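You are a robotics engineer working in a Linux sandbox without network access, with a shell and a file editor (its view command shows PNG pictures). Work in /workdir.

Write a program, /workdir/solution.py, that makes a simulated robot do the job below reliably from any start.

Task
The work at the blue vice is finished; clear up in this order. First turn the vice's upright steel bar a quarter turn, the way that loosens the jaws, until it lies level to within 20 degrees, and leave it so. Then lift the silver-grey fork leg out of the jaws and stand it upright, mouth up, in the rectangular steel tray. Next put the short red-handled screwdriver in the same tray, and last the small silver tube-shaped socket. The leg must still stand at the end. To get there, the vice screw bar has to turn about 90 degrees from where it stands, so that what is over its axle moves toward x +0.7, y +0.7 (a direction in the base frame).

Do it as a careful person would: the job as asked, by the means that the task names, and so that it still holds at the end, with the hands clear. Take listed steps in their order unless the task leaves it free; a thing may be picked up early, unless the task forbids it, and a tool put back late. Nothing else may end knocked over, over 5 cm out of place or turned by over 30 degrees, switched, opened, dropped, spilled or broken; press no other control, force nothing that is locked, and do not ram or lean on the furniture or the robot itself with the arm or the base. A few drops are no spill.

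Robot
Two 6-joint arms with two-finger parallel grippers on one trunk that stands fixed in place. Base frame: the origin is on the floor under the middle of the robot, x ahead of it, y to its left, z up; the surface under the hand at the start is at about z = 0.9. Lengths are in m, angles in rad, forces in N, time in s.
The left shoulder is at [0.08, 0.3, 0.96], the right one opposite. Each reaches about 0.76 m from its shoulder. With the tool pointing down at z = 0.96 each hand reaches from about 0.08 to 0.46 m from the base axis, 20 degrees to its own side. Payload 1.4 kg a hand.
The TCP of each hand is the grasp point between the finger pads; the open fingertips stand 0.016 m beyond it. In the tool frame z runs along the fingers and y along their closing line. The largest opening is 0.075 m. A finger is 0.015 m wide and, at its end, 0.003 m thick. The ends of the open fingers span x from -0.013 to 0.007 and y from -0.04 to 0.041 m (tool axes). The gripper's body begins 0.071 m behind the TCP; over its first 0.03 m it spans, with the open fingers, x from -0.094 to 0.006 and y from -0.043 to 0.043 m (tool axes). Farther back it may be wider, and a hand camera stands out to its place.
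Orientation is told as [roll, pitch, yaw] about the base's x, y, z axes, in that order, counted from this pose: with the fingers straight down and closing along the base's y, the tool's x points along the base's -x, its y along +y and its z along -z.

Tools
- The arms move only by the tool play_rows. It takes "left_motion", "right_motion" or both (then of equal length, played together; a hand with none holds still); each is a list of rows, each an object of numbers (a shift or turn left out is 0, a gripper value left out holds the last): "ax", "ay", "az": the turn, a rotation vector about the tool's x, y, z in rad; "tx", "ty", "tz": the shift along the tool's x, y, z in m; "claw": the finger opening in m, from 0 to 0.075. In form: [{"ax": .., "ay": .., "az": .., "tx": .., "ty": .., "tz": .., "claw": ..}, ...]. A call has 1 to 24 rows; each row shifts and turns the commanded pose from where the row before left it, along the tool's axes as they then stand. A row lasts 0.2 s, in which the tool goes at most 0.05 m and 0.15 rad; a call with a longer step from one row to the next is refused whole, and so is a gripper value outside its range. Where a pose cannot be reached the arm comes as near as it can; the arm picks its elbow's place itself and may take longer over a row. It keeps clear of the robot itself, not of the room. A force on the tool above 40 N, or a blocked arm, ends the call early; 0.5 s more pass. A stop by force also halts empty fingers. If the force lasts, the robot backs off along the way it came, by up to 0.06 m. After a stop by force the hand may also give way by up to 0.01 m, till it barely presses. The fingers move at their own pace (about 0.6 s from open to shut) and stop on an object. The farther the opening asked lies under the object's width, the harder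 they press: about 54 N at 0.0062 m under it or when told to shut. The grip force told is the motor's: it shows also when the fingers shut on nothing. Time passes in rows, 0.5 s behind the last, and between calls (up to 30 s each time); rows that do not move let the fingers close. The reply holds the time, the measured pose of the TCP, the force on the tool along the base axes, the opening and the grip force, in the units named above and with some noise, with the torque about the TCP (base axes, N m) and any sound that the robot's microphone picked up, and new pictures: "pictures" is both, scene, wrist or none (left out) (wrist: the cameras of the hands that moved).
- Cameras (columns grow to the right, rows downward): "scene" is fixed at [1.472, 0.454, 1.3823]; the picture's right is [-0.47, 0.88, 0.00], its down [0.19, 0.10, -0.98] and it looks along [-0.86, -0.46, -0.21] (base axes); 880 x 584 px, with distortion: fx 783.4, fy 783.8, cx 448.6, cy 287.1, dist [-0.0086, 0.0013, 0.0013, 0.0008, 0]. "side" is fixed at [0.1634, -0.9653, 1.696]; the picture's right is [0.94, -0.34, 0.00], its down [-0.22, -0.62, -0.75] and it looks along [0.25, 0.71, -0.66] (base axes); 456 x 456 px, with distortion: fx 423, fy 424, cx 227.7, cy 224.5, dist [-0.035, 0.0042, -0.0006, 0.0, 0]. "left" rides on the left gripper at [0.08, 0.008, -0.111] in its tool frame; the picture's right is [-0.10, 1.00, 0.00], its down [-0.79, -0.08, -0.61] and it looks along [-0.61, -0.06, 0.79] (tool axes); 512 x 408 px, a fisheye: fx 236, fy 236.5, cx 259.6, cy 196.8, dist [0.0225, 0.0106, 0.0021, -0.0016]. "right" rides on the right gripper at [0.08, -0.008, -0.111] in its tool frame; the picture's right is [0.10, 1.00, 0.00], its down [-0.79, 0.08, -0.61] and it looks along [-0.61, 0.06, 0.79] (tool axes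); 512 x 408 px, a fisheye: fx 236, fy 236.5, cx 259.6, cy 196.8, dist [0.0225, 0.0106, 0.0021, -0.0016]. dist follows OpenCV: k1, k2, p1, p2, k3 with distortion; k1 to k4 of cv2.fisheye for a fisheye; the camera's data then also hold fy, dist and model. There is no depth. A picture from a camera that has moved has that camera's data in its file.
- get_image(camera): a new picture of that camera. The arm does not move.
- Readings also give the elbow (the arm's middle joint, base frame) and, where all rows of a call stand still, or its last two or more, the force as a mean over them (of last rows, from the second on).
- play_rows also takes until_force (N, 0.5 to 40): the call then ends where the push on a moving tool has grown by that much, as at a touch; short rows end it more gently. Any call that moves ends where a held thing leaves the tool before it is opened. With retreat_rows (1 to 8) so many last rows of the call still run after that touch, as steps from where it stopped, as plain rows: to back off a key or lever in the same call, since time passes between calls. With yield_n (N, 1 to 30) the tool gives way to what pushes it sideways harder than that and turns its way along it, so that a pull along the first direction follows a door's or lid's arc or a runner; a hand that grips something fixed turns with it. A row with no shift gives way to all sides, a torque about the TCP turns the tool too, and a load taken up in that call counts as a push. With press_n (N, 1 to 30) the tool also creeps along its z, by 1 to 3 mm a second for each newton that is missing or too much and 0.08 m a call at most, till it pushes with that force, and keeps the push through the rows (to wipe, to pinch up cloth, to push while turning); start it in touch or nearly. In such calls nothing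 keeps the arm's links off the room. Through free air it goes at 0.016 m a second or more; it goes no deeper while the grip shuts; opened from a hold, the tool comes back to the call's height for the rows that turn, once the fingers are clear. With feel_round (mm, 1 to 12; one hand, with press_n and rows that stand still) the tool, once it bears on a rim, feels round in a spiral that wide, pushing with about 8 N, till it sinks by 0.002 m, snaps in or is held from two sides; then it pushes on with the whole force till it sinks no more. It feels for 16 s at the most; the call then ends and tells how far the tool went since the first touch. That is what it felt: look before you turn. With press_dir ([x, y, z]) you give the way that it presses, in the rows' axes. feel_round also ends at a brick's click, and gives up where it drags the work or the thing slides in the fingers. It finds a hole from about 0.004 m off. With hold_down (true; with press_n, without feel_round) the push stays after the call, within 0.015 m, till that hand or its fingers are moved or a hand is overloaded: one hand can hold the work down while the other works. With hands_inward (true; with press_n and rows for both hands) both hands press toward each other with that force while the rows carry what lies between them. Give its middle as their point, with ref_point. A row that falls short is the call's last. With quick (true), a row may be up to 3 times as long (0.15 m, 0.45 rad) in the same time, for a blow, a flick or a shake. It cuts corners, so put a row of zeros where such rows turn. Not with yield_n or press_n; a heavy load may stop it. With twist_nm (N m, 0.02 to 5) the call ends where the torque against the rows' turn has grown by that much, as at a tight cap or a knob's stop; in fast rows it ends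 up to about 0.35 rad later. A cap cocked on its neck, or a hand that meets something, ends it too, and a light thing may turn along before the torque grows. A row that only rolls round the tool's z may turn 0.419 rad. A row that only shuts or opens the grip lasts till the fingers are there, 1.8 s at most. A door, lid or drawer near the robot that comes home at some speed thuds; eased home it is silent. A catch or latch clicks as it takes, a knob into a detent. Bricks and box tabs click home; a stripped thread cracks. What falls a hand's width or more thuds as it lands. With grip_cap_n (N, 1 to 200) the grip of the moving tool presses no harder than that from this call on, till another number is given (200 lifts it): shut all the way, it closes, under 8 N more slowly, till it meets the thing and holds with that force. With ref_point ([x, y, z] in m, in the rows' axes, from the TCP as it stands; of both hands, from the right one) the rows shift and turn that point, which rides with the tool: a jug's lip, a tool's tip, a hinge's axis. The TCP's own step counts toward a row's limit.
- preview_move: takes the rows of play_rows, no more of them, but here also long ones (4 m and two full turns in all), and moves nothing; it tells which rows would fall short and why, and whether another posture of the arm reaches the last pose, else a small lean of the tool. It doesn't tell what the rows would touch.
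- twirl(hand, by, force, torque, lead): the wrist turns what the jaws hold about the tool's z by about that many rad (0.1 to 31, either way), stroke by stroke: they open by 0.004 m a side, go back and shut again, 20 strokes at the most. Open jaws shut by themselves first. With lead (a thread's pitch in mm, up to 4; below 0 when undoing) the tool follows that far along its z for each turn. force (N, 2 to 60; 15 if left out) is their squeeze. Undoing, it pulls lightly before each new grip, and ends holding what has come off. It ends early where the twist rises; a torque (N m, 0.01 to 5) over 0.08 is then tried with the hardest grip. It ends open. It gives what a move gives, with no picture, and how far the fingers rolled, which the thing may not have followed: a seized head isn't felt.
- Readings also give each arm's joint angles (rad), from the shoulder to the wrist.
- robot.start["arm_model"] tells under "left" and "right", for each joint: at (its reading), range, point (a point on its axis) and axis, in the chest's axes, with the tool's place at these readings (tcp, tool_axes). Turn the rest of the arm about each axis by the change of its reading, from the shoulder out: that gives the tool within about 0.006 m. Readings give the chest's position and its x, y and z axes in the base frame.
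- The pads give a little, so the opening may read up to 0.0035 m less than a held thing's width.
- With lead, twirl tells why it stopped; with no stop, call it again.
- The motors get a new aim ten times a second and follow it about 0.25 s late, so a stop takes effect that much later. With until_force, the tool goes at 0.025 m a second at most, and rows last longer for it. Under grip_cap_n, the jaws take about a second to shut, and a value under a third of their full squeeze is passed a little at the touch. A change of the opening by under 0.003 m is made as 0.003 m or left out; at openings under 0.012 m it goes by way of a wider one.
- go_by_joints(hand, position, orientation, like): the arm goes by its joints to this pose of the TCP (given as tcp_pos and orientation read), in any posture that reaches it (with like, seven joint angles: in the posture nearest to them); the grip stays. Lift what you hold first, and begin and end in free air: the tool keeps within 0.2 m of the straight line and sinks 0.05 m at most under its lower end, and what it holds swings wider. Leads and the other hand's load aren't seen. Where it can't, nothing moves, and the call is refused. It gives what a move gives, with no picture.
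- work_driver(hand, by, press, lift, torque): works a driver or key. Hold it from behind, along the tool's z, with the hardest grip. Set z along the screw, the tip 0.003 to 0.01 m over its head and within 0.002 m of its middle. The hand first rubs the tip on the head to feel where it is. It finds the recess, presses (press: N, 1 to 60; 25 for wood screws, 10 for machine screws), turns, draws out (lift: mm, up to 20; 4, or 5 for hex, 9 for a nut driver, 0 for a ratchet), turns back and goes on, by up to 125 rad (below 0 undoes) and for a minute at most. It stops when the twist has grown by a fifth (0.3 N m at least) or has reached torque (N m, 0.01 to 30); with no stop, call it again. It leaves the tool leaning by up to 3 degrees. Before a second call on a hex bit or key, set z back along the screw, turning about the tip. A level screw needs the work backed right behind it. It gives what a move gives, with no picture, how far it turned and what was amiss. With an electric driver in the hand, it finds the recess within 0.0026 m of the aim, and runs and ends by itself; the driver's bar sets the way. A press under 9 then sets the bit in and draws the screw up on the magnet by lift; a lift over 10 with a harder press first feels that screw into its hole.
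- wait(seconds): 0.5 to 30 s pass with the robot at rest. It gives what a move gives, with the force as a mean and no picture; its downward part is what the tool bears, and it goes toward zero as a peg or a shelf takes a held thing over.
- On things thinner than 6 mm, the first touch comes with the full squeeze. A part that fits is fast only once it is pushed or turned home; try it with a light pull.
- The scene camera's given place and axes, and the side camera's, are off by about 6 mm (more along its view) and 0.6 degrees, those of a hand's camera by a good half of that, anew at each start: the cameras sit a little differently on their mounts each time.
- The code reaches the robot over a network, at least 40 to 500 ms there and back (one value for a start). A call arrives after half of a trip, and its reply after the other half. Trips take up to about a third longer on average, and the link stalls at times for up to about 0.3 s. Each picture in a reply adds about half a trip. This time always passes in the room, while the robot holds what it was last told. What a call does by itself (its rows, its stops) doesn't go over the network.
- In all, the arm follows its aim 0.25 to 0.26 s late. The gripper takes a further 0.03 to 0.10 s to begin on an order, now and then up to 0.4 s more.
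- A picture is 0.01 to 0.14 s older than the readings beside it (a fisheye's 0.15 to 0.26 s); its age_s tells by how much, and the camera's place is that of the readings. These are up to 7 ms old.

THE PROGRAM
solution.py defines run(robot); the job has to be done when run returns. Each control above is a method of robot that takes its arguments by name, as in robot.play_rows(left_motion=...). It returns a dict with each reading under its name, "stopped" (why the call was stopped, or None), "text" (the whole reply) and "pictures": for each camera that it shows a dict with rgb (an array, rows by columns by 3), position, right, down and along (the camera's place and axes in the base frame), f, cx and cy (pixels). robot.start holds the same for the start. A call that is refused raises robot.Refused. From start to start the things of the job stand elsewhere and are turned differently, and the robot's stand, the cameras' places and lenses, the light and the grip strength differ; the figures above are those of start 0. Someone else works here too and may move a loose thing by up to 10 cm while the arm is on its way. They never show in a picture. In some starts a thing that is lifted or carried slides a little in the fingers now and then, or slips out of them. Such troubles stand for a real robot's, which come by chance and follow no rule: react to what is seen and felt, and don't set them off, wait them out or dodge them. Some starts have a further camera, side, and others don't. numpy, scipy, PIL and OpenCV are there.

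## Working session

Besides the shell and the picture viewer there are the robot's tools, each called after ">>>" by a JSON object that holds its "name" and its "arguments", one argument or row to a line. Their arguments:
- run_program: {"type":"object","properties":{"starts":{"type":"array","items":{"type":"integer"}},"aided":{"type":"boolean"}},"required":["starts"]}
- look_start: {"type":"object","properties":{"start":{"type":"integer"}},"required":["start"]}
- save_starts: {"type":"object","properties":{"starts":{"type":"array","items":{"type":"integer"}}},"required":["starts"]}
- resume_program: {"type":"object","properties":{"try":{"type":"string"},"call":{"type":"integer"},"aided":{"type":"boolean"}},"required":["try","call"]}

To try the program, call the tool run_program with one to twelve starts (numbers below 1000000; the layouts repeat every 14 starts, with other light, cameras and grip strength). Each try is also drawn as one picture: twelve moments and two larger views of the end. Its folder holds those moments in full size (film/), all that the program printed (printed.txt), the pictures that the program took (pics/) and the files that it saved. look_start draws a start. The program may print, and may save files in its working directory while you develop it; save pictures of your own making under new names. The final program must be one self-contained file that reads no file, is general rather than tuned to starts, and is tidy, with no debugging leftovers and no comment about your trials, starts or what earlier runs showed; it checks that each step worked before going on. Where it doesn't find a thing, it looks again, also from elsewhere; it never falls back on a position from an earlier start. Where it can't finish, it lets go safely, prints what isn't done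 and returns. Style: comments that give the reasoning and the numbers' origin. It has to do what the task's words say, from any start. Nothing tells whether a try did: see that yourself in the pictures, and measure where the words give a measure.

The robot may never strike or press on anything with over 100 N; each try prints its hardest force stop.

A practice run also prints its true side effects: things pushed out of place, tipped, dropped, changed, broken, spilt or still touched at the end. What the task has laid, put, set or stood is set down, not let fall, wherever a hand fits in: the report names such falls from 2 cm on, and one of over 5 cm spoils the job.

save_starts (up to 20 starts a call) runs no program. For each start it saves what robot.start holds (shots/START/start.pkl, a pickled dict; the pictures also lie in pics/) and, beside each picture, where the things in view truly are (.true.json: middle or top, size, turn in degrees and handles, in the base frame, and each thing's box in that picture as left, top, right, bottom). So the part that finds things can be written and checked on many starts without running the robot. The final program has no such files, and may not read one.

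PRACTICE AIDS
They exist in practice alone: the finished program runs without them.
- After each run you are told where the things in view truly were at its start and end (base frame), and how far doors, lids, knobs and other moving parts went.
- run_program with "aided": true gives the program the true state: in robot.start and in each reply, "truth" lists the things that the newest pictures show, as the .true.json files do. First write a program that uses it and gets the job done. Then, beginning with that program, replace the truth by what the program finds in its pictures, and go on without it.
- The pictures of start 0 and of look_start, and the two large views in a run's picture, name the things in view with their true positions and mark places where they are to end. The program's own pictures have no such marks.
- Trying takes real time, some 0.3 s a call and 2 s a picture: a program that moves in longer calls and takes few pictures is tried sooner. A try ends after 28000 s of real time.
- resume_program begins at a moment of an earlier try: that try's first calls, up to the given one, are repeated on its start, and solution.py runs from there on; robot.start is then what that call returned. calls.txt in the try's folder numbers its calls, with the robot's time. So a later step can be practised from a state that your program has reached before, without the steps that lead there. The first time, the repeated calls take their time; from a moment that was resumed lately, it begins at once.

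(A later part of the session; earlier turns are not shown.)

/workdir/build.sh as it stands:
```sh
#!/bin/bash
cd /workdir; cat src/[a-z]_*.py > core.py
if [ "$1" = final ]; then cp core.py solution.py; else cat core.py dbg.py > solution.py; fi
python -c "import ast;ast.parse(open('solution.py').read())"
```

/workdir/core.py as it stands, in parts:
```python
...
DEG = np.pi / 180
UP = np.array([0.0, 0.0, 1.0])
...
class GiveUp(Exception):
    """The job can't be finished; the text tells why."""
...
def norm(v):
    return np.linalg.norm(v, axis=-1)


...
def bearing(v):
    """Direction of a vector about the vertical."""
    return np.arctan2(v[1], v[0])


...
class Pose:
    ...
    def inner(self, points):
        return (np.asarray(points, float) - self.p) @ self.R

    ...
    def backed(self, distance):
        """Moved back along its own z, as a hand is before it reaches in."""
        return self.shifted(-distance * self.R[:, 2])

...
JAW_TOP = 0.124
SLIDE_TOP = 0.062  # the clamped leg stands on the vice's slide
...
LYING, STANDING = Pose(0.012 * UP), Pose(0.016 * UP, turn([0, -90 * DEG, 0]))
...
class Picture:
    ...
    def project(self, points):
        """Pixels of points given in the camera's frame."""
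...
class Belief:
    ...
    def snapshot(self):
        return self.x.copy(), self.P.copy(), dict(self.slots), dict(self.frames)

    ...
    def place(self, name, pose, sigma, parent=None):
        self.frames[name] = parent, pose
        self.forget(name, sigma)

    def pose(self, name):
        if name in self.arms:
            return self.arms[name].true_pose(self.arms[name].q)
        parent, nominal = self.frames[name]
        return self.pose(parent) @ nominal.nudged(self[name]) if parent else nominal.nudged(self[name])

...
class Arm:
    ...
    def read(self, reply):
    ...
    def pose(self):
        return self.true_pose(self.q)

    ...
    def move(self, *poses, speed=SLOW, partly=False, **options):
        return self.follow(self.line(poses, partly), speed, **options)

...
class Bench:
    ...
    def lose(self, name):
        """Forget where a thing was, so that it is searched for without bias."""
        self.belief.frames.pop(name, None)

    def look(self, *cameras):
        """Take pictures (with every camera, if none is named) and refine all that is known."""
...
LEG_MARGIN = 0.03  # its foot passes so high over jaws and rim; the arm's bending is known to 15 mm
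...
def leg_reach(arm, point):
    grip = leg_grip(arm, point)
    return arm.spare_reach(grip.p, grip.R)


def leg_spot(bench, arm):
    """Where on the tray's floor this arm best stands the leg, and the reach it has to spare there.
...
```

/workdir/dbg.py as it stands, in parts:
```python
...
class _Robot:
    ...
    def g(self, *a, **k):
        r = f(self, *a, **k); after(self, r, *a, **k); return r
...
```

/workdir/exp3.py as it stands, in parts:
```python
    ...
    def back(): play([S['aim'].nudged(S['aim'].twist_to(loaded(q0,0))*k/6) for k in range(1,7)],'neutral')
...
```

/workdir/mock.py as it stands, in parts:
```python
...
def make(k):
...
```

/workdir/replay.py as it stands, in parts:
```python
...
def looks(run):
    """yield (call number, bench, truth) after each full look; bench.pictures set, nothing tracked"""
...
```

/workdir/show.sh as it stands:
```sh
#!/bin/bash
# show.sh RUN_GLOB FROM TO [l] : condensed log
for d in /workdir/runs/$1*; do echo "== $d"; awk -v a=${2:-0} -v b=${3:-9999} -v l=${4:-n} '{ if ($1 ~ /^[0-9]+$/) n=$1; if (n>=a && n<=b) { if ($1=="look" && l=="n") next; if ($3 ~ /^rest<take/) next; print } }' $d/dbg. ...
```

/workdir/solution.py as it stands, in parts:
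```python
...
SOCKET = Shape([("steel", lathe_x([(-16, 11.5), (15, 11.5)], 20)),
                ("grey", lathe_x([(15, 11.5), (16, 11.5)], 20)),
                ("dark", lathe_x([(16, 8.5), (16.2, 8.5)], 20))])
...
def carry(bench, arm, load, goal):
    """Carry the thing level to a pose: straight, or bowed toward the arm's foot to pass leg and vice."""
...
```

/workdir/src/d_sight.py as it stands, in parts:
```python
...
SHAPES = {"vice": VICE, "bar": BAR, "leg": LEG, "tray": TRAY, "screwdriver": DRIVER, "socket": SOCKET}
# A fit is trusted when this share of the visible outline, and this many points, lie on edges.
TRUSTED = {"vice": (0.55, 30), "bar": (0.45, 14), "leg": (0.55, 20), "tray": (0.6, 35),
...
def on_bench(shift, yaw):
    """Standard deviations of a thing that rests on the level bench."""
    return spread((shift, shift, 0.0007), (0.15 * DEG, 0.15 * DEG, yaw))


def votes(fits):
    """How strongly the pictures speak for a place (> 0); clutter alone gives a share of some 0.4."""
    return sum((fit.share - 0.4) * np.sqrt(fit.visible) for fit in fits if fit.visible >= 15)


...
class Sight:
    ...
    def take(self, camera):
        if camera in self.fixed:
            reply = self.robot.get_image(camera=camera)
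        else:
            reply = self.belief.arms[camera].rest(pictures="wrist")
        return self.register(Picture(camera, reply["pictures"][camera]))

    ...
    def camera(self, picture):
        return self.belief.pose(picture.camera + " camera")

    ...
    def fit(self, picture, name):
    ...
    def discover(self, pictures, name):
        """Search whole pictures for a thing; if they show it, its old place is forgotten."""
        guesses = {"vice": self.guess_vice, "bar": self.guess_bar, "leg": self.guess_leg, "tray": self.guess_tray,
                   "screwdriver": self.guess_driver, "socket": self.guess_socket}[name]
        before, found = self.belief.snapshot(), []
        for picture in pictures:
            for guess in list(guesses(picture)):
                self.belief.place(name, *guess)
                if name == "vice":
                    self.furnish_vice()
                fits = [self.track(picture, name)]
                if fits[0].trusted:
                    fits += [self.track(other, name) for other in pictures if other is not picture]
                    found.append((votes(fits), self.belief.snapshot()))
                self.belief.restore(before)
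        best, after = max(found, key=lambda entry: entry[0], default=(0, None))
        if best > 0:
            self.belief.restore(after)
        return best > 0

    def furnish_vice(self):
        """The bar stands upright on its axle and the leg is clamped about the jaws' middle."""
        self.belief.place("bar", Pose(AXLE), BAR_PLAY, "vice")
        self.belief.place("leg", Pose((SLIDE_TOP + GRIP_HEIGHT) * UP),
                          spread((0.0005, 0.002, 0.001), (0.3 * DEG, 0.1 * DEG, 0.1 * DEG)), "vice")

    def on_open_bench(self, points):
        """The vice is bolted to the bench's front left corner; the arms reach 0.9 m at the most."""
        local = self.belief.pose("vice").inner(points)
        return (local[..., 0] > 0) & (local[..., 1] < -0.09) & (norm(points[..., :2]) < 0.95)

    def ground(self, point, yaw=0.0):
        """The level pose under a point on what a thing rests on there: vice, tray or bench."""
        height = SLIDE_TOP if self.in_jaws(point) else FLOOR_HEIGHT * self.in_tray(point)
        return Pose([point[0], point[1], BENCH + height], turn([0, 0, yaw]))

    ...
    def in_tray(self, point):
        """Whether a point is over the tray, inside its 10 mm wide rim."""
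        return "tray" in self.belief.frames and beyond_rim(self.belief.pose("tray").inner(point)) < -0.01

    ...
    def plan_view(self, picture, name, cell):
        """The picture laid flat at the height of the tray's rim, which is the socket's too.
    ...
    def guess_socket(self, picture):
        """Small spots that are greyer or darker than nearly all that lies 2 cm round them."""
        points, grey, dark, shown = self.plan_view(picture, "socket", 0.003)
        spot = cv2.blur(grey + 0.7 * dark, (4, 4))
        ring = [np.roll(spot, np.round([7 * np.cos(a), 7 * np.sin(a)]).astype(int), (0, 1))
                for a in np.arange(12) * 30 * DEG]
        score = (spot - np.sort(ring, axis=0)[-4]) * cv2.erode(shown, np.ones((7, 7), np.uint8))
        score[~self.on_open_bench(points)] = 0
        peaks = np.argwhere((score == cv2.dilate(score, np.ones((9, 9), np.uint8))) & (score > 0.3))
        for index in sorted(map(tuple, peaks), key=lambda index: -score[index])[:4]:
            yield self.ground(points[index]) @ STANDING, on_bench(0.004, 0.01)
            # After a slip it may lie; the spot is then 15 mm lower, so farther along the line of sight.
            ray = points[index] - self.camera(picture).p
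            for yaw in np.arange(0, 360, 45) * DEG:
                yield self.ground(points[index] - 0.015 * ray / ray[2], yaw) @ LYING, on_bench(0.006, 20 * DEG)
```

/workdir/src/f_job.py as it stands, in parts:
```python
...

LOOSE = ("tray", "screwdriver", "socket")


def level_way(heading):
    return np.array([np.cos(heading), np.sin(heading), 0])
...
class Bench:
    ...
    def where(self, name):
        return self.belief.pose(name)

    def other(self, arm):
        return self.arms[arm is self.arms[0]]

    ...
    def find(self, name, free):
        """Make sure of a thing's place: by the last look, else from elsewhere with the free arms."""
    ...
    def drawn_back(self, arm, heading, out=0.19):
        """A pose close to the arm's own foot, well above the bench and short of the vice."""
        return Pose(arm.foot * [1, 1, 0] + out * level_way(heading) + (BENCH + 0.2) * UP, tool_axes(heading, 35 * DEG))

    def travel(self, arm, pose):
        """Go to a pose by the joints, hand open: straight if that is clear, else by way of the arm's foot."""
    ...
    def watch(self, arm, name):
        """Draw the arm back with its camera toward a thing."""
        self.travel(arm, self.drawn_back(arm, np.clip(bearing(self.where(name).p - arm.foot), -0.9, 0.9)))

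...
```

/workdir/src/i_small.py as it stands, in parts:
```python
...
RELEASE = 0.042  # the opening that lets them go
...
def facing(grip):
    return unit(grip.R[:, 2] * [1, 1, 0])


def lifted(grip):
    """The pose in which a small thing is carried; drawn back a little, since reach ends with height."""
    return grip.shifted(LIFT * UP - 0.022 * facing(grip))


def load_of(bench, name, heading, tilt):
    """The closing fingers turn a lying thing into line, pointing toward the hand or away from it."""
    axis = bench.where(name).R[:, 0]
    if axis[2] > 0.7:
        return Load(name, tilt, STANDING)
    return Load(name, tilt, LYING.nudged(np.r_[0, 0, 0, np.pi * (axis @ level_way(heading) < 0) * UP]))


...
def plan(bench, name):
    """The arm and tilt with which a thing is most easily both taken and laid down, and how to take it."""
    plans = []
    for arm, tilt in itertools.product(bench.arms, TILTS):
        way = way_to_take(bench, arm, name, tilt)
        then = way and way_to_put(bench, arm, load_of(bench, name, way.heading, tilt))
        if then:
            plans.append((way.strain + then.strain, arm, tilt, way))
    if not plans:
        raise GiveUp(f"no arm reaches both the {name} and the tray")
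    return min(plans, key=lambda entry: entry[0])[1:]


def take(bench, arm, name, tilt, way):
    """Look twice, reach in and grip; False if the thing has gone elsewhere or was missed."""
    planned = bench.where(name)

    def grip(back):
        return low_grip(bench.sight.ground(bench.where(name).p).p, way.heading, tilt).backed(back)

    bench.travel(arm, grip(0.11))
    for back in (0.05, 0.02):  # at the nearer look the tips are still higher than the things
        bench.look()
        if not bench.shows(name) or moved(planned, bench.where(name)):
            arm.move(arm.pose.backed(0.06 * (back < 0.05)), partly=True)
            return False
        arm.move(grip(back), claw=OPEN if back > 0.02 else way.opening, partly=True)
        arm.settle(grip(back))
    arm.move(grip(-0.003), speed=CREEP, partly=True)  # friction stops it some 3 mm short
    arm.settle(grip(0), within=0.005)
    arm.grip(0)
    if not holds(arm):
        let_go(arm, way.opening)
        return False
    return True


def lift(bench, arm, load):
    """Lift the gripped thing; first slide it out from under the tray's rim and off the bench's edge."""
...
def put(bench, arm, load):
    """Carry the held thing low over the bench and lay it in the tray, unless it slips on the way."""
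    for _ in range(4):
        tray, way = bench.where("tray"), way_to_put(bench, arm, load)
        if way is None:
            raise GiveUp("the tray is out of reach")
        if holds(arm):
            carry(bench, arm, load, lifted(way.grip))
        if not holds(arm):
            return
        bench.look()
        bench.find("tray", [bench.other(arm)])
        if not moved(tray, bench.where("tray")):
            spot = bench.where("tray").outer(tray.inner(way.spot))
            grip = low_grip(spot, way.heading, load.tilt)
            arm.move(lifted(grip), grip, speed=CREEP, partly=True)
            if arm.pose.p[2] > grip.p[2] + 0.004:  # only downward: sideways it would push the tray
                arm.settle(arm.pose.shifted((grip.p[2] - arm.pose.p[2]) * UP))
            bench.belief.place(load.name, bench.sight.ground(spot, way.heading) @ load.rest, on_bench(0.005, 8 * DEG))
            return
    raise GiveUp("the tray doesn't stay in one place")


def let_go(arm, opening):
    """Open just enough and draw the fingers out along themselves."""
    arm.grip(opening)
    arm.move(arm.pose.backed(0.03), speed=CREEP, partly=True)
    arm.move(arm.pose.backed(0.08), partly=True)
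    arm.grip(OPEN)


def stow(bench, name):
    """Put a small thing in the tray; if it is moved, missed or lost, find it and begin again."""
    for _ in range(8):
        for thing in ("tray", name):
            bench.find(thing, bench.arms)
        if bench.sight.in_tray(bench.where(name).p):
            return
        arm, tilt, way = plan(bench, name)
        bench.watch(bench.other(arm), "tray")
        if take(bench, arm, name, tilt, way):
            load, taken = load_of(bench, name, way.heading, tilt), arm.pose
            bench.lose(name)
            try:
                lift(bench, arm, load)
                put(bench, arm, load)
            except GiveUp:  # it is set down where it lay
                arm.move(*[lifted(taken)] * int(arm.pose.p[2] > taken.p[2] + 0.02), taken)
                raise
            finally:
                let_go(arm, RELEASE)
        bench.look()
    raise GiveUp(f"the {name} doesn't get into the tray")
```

```bash
cd /workdir && ./show.sh 017_start23 30 76 l | grep -v "settle" | sed 's/vice (.*scre ([^)]*) y[-0-9]* t[0-9.]*;//; s/vice.*| scre/scre/' | cut -c1-150 | tail -32; python - <<'EOF'
import cv2,glob,numpy as np
fs=sorted(glob.glob('/workdir/runs/017_start23/v07*_*.jpg')); print(fs)
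ims=[cv2.imread(f) for f in fs[:4]]
cv2.imwrite('/workdir/tmp/m.jpg',np.vstack([np.hstack([cv2.resize(i,(640,480)) for i in ims[k:k+2]]) for k in (0,2)]))
EOF
```

```text
 52 r grip<take n1 true (539,-235,918) lag (3,0,-2) [ 0.  -0.1  0.2] w22.0 el1.77  
 53 r lift<lift n8 true (517,-234,963) lag (1,1,11) [ 0.1 -1.5 -0.4] w22.0 el1.72  
 54 r lift<stow n14 true (544,-237,951) lag (3,-1,2) [ 0.2 -0.6  0.2] w22.0 el1.66  
 55 r grip<lift n1 true (544,-237,951) lag (3,-1,2) [ 0.2 -0.5  0.1] w41.8 el1.66  
 56 r lift<stow n5 true (527,-244,967) lag (-3,-1,4) [0.1 0.1 0.4] w41.8 el1.70  
 57 r grip<lift n1 true (526,-244,967) lag (-3,-1,5) [ 0.1 -0.   0. ] w0.0 el1.70  
 58 r grip<let_go n1 true (525,-244,966) lag (-2,-1,5) [ 0.1 -0.3  0.1] w42.5 el1.70  
 59 r let_go<stow n10 true (510,-250,986) lag (-4,-2,2) [0.2 0.4 0.4] w42.5 el1.72  
 60 r let_go<stow n9 true (459,-269,1037) lag (-0,-0,7) [ 0.2 -1.1  0.2] w42.5 el1.73  
 61 r grip<let_go n1 true (459,-270,1037) lag (-0,-0,7) [ 0.1 -1.   0.2] w75.0 el1.73  
      TRUTH socket (535, -224, 912, -69.0, 90)
      look scene scre 0.86/105 d0.1
      look side scre 0.97/58 d0.2
      look left scre 0.81/42 d0.3
      look right scre 0.85/72 d0.9
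      EST  bar 1
      discover socket ['scene', 'side', 'left', 'right'] True  sock (542,-228,912) y22; bar 1
 66 l travel<watch n3 true (223,201,1100) lag (-0,-0,-0) [-0.2 -0.1  0. ] w75.0 el1.80  
 67 r travel<take n4 true (462,-242,996) lag (-1,2,-0) [-0.2 -0.3 -0.1] w75.0 el1.92  
      look scene scre 0.90/105 d0.1 | sock 0.86/66 d0.3
      look side scre 0.98/63 d0.2
      look left scre 0.81/42 d0.2
      look right scre 0.86/72 d1.5 | sock 0.95/74 d0.4
      EST  sock (541,-228,912) y21; bar 1
 72 r take<stow n7 true (499,-235,952) lag (3,1,1) [-0.2 -0.5 -0.1] w75.0 el1.89  
      TRUTH socket (565, -137, 912, 108.0, 90)
      look scene scre 0.89/105 d0.0 | sock* 0.06/66 d0.1
      look side scre 0.95/58 d0.2
      look left scre 0.83/42 d0.2
      look right tray 0.75/63 d3.6 | scre 0.63/71 d2.0 | sock* 0.08/86 d1.3
      EST  sock (541,-228,912) y21; bar 1
      discover socket ['scene', 'side', 'left', 'right'] True  sock (917,75,912) y91; bar 1
['/workdir/runs/017_start23/v071_left.jpg', '/workdir/runs/017_start23/v071_right.jpg', '/workdir/runs/017_start23/v071_scene.jpg', '/workdir/runs/017_start23/v071_side.jpg', '/workdir/runs/017_start23/v076_left.jpg', '/workdir/runs/017_start23/v076_right.jpg', '/workdir/runs/017_start23/v076_scene.jpg', '/workdir/runs/017_start23/v076_side.jpg']
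```

View /workdir/tmp/m.jpg

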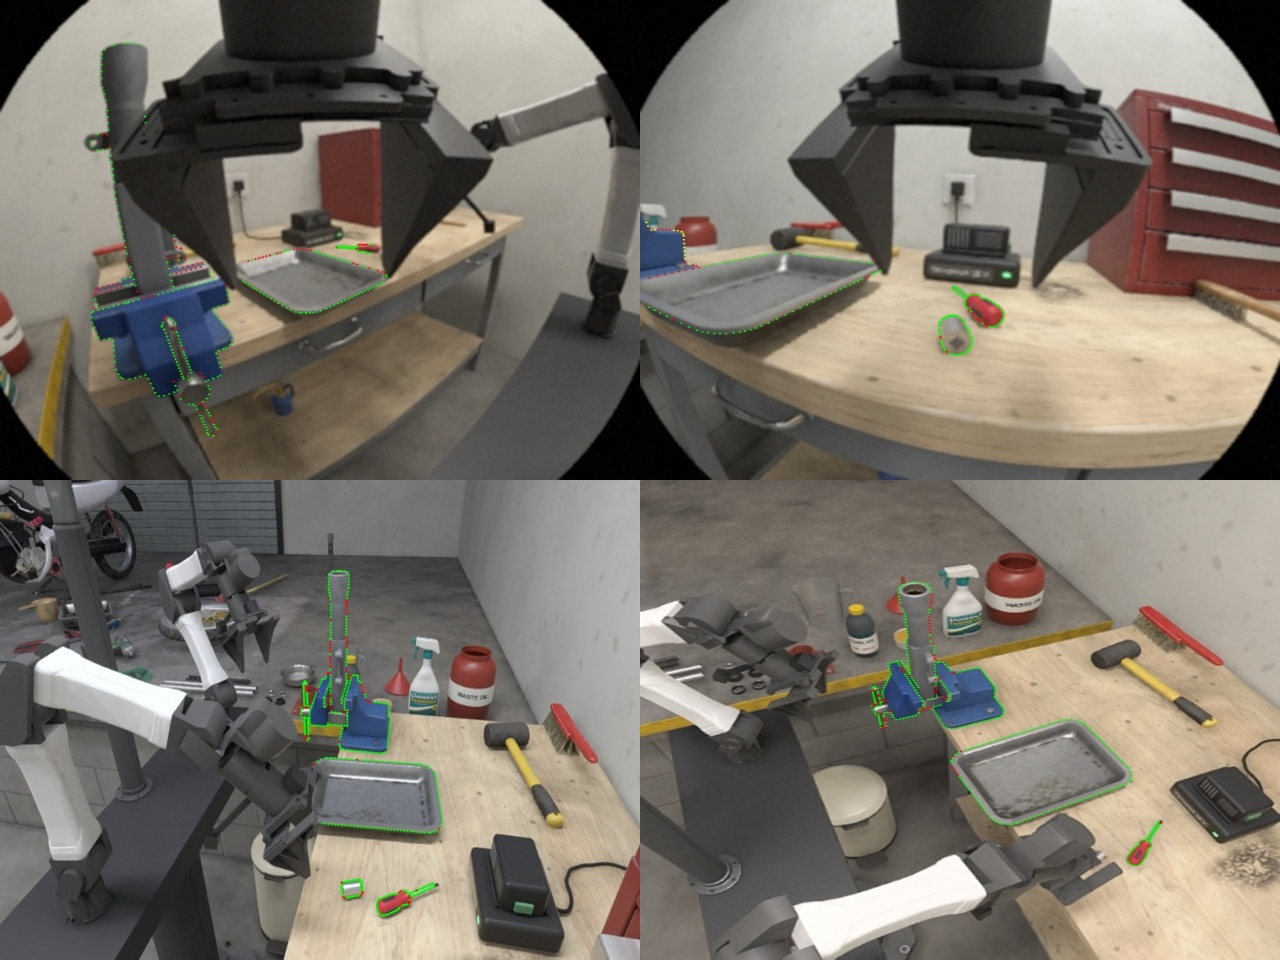

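```bash
cd /workdir && cat > t16.py <<'EOF'
exec(open('replay.py').read())
run,at=sys.argv[1],int(sys.argv[2])
for n,b,truth,cams in looks(run):
    if n not in (6,8,at): continue
    b.lose('socket'); b.look(*cams)
    if 'vice' not in b.belief.frames:
        for nm in('vice','tray','screwdriver'): b.sight.discover(b.pictures,nm)
    if n==at: break
t=truth['16 mm socket']; print(t['centre'],t['yaw'],t['tilt']); row=[]; row2=[]
for q in b.pictures:
    c=q.project(b.sight.camera(q).inner(t['centre'])); s=100
    im=cv2.getRectSubPix(np.clip(q.rgb,0,255).astype(np.uint8),(s,s),tuple(map(float,np.clip(c,0,900))))
    row.append(cv2.resize(im,(300,300),interpolation=cv2.INTER_CUBIC)[...,::-1])
    points,grey,dark,shown=b.sight.plan_view(q,'socket',.003); sp=cv2.blur(grey+.7*dark,(4,4)); sp=sp-np.median(sp[shown>0])
    i,j=np.unravel_index(norm(points[...,:2]-t['centre'][:2]).argmin(),sp.shape)
    im=cv2.getRectSubPix(np.clip(90+100*sp*1,0,255).astype(np.uint8)*(shown>0).astype(np.uint8),(60,60),(float(j),float(i)))
    row2.append(cv2.cvtColor(cv2.resize(im,(300,300),interpolation=cv2.INTER_NEAREST),cv2.COLOR_GRAY2BGR))
    print(q.camera,[(g[0].p[:2]*1000).round() for g in b.sight.guess_socket(q) if g[0].R[2,0]>.7])
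    for yaw in (0,180):
        b.belief.place('socket',b.sight.ground(np.array(t['centre'])+[.006,-.004,0],(t['yaw']+90+yaw)*DEG)@(LYING if t['tilt']>45 else STANDING),on_bench(.006,.3)); f=b.sight.fit(q,'socket'); print('   fit %.2f/%d'%(f.share,f.visible))
cv2.imwrite('tmp/m.jpg',np.vstack([np.hstack(row),np.hstack(row2)]))
EOF
python t16.py 017_start23 76
```

```text
[0.565, -0.137, 0.912] 108.0 90
scene [array([900.,  -3.]), array([ 909., -144.]), array([909.,  72.]), array([ 894., -180.])]
   fit 0.75/72
   fit 0.95/61
side [array([903.,  69.]), array([906.,  18.]), array([ 906., -120.]), array([ 475., -292.])]
   fit 0.00/4
   fit 0.00/4
left [array([ 702., -220.]), array([ 541., -568.])]
   fit 0.38/24
   fit 0.50/16
right [array([ 634., -256.]), array([ 652., -481.]), array([ 558., -226.]), array([ 703., -256.])]
   fit 0.25/93
   fit 0.42/45
```

View /workdir/tmp/m.jpg

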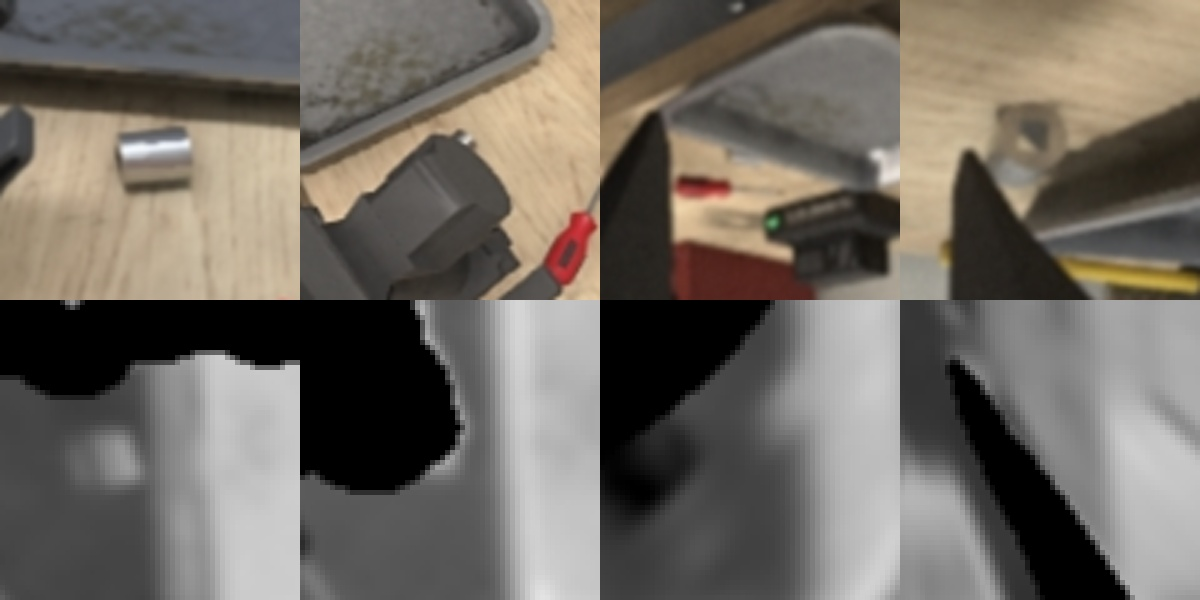

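```bash
cd /workdir && python - <<'EOF'
def sub(path, old, new, n=1):
    s=open(path).read(); assert s.count(old)>=1,(path,old); open(path,'w').write(s.replace(old,new) if n==0 else s.replace(old,new,n))
p='src/d_sight.py'
sub(p,'''            for guess in list(guesses(picture)):
                self.belief.place(name, *guess)
''','''            for guess in list(guesses(picture)):
                doubt = self.doubt(name, guess[0].p)
                self.belief.place(name, *guess)
''')
sub(p,'found.append((votes(fits), self.belief.snapshot()))','found.append((votes(fits) - doubt, self.belief.snapshot()))')
sub(p,'''    def furnish_vice(self):''','''    def doubt(self, name, points):
        """Votes against a loose thing's having got to these places: it is moved by 10 cm at the most."""
        if name not in LOOSE or name not in self.belief.frames:
            return 0.0
        return np.maximum(norm(points - self.belief.pose(name).p) - 0.13, 0) / 0.04

    def furnish_vice(self):''')
sub(p,'''        """The vice is bolted to the bench's front left corner; the arms reach 0.9 m at the most."""
        local = self.belief.pose("vice").inner(points)
        return (local[..., 0] > 0) & (local[..., 1] < -0.09) & (norm(points[..., :2]) < 0.95)''','''        """The vice is bolted to the bench's front left corner; the arms reach 0.76 m."""
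        local = self.belief.pose("vice").inner(points)
        reach = np.min([norm(points - arm.foot) for arm in self.belief.arms.values()], axis=0)
        return (local[..., 0] > 0) & (local[..., 1] < -0.09) & (reach < 0.76)''')
sub(p,'''        score[~self.on_open_bench(points)] = 0
        peaks = np.argwhere((score == cv2.dilate(score, np.ones((9, 9), np.uint8))) & (score > 0.3))
''','''        score = (score - 0.1 * self.doubt("socket", points)) * self.on_open_bench(points)
        peaks = np.argwhere((score == cv2.dilate(score, np.ones((9, 9), np.uint8))) & (score > 0.2))
''')
sub(p,'''# A fit is trusted''','''LOOSE = ("tray", "screwdriver", "socket")
# A fit is trusted''')
sub('src/f_job.py','''LOOSE = ("tray", "screwdriver", "socket")


''','')
p='src/i_small.py'
sub(p,'''    if not plans:
        raise GiveUp(f"no arm reaches both the {name} and the tray")
    return min(plans, key=lambda entry: entry[0])[1:]''','''    return min(plans, key=lambda entry: entry[0])[1:] if plans else None''')
sub(p,'''            arm.move(arm.pose.backed(0.06 * (back < 0.05)), partly=True)
            return False''','''            bench.belief.place(name, planned, on_bench(0.005, 8 * DEG))  # the hand may hide its true place
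            arm.move(arm.pose.backed(0.06), partly=True)
            return False''')
sub(p,'''            bench.belief.place(load.name, bench.sight.ground(spot, way.heading) @ load.rest, on_bench(0.005, 8 * DEG))
''','')
s=open(p).read(); i=s.index('def stow(')
s=s[:i]+'''def fetch(bench, name, arm, tilt, way):
    """One attempt to take a thing to the tray; it ends with the hand empty and drawn back."""
    bench.watch(bench.other(arm), "tray")
    if take(bench, arm, name, tilt, way):
        load, taken = load_of(bench, name, way.heading, tilt), arm.pose
        try:
            lift(bench, arm, load)
            put(bench, arm, load)
        except GiveUp:  # it is set down where it lay
            arm.move(*[lifted(taken)] * int(arm.pose.p[2] > taken.p[2] + 0.02), taken, partly=True)
            raise
        finally:  # laid down or slipped, it is now expected under the hand
            under = bench.sight.ground(arm.pose.p + 0.004 * facing(arm.pose), bearing(facing(arm.pose)))
            bench.belief.place(name, under @ load.rest, on_bench(0.005, 8 * DEG))
            let_go(arm, RELEASE)
    bench.watch(arm, name)


def stow(bench, name):
    """Put a small thing in the tray; if it is moved, missed or lost, find it and begin again."""
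    doubted = False
    for _ in range(10):
        for thing in ("tray", name):
            bench.find(thing, bench.arms)
        if bench.sight.in_tray(bench.where(name).p):
            return
        chosen = plan(bench, name)
        if chosen:
            fetch(bench, name, *chosen)
        elif doubted:
            raise GiveUp(f"no arm reaches both the {name} and the tray")
        else:  # perhaps something else was taken for it
            doubted = True
            for arm in bench.arms:
                bench.travel(arm, bench.drawn_back(arm, -0.4))
            bench.lose(name)
        bench.look()
    raise GiveUp(f"the {name} doesn't get into the tray")
'''
open(p,'w').write(s)
EOF
./build.sh; sed -i "s/b.lose('socket'); b.look/b.look/; s/for nm in('vice','tray','screwdriver')/for nm in('vice','tray','screwdriver','socket')/" t16.py; python t16.py 017_start23 76; python t14.py 0 0 1 | tr '\n' ';'; python -c "
import pickle
for k in range(20):
    s=pickle.load(open(f'shots/{k}/start.pkl','rb')); print(k,list(s['pictures']),end=' ')"
```

```text
[0.565, -0.137, 0.912] 108.0 90
scene [array([ 572., -154.]), array([ 611., -277.]), array([ 677., -217.]), array([ 444., -359.])]
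   fit 0.74/74
   fit 0.95/61
side [array([ 665., -205.]), array([ 647., -217.]), array([665., -79.]), array([545., -91.])]
   fit 0.00/4
   fit 0.00/4
left [array([ 704., -220.]), array([647., -64.]), array([ 698., -103.])]
   fit 0.39/23
   fit 0.53/15
right [array([ 632., -256.]), array([ 557., -226.]), array([ 644., -175.]), array([ 620., -184.])]
   fit 0.22/94
   fit 0.42/45
0 ok 51 19;1 ok 53 19;2 ok 53 20;3 ok 53 17;4 ok 55 19;5 ok 55 18;6 ok 55 18;7 ok 55 19;8 ok 53 18;9 ok 55 18;10 ok 55 17;11 ok 54 17;12 ok 53 18;13 ok 55 19;0 ['scene', 'right', 'left', 'side'] 1 ['scene', 'right', 'left', 'side'] 2 ['scene', 'right', 'left', 'side'] 3 ['scene', 'right', 'left', 'side'] 4 ['scene', 'right', 'left', 'side'] 5 ['scene', 'right', 'left', 'side'] 6 ['scene', 'right', 'left', 'side'] 7 ['scene', 'right', 'left', 'side'] 8 ['scene', 'right', 'left', 'side'] 9 ['scene', 'right', 'left', 'side'] 10 ['scene', 'right', 'left', 'side'] 11 ['scene', 'right', 'left', 'side'] 12 ['scene', 'right', 'left', 'side'] 13 ['scene', 'right', 'left', 'side'] 14 ['scene', 'right', 'left', 'side'] 15 ['scene', 'right', 'left', 'side'] 16 ['scene', 'right', 'left', 'side'] 17 ['scene', 'right', 'left', 'side'] 18 ['scene', 'right', 'left', 'side'] 19 ['scene', 'right', 'left', 'side'] 
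```

```bash
cd /workdir && cat > t17.py <<'EOF'
exec(open('mock.py').read())
for k in range(14):
    rb,b=make(k); L,R=b.arms; v=b.where('vice')
    d=lambda p,a:norm((p-a.foot)[:2])*1000
    o='%2d vice %s y%3.0f'%(k,(v.p[:2]*1000).round(),v.yaw/DEG)
    for n in('tray','screwdriver','socket'):
        p=b.where(n).p; o+=' | %s v%s L%.0f R%.0f'%(n[:3],(v.inner(p)[:2]*1000).round().astype(int),d(p,L),d(p,R))
    top=b.where('leg').p+(JAW_TOP-SLIDE_TOP+LEG_MARGIN)*UP
    o+=' | legspare %s'%[(round(1000*leg_reach(a,top)),round(1000*leg_spot(b,a)[1])) for a in b.arms]
    print(o)
EOF
python t17.py
```

```text
 0 vice [ 566. -114.] y-45 | tra v[ 144 -212] L808 R463 | scr v[ 215 -459] L951 R442 | soc v[ 115 -477] L870 R342 | legspare [(-6, -18), (74, 136)]
 1 vice [481. 270.] y  0 | tra v[ 159 -229] L635 R673 | scr v[ 167 -456] L763 R599 | soc v[ 139 -651] L882 R566 | legspare [(136, 26), (-48, 23)]
 2 vice [ 496. -114.] y-45 | tra v[ 190 -204] L813 R436 | scr v[ 168 -454] L885 R345 | soc v[ 175 -646] L999 R407 | legspare [(33, -22), (111, 155)]
 3 vice [531. 220.] y  0 | tra v[ 152 -254] L707 R678 | scr v[ 152 -598] L921 R628 | soc v[ 137 -458] L812 R611 | legspare [(109, 53), (-43, 17)]
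 4 vice [481. 270.] y  0 | tra v[ 181 -240] L660 R686 | scr v[  59 -608] L798 R481 | soc v[  78 -503] L730 R503 | legspare [(136, 28), (-48, 20)]
 5 vice [481. 270.] y  0 | tra v[ 130 -229] L609 R648 | scr v[ 150 -584] L838 R571 | soc v[  37 -586] L768 R458 | legspare [(136, 47), (-48, 24)]
 6 vice [481. 270.] y  0 | tra v[ 144 -185] L605 R684 | scr v[ 161 -497] L785 R587 | soc v[  59 -542] L747 R481 | legspare [(136, 45), (-48, 23)]
 7 vice [481. 270.] y  0 | tra v[ 143 -227] L620 R660 | scr v[ 182 -505] L806 R606 | soc v[  44 -672] L842 R476 | legspare [(136, 26), (-48, 19)]
 8 vice [531. 220.] y  0 | tra v[ 152 -203] L684 R699 | scr v[ 158 -479] L842 R630 | soc v[ 146 -635] L944 R628 | legspare [(109, 20), (-43, 32)]
 9 vice [431. 270.] y  0 | tra v[ 119 -269] L574 R575 | scr v[ 175 -509] L768 R550 | soc v[  48 -501] L677 R425 | legspare [(154, 75), (-26, 41)]
10 vice [431. 270.] y  0 | tra v[ 124 -216] L553 R608 | scr v[ 189 -591] L836 R561 | soc v[  86 -453] L665 R472 | legspare [(154, 128), (-26, 32)]
11 vice [431. 270.] y  0 | tra v[ 179 -205] L598 R660 | scr v[ 131 -474] L711 R511 | soc v[ 143 -683] L879 R526 | legspare [(154, 105), (-26, 51)]
12 vice [531. 270.] y  0 | tra v[ 170 -308] L725 R692 | scr v[ 144 -571] L860 R615 | soc v[ 118 -673] L917 R598 | legspare [(112, 49), (-73, 23)]
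13 vice [481. 270.] y  0 | tra v[ 166 -221] L638 R683 | scr v[ 162 -540] L815 R583 | soc v[  72 -609] L807 R495 | legspare [(136, 21), (-48, 17)]
```

```bash
cd /workdir
cat > noside.py <<'EOF'

_run2 = run
def run(robot):
    robot.start["pictures"].pop("side", None); _run2(robot)
EOF
./build.sh; cat noside.py >> solution.py
```

```text
(no output)
```

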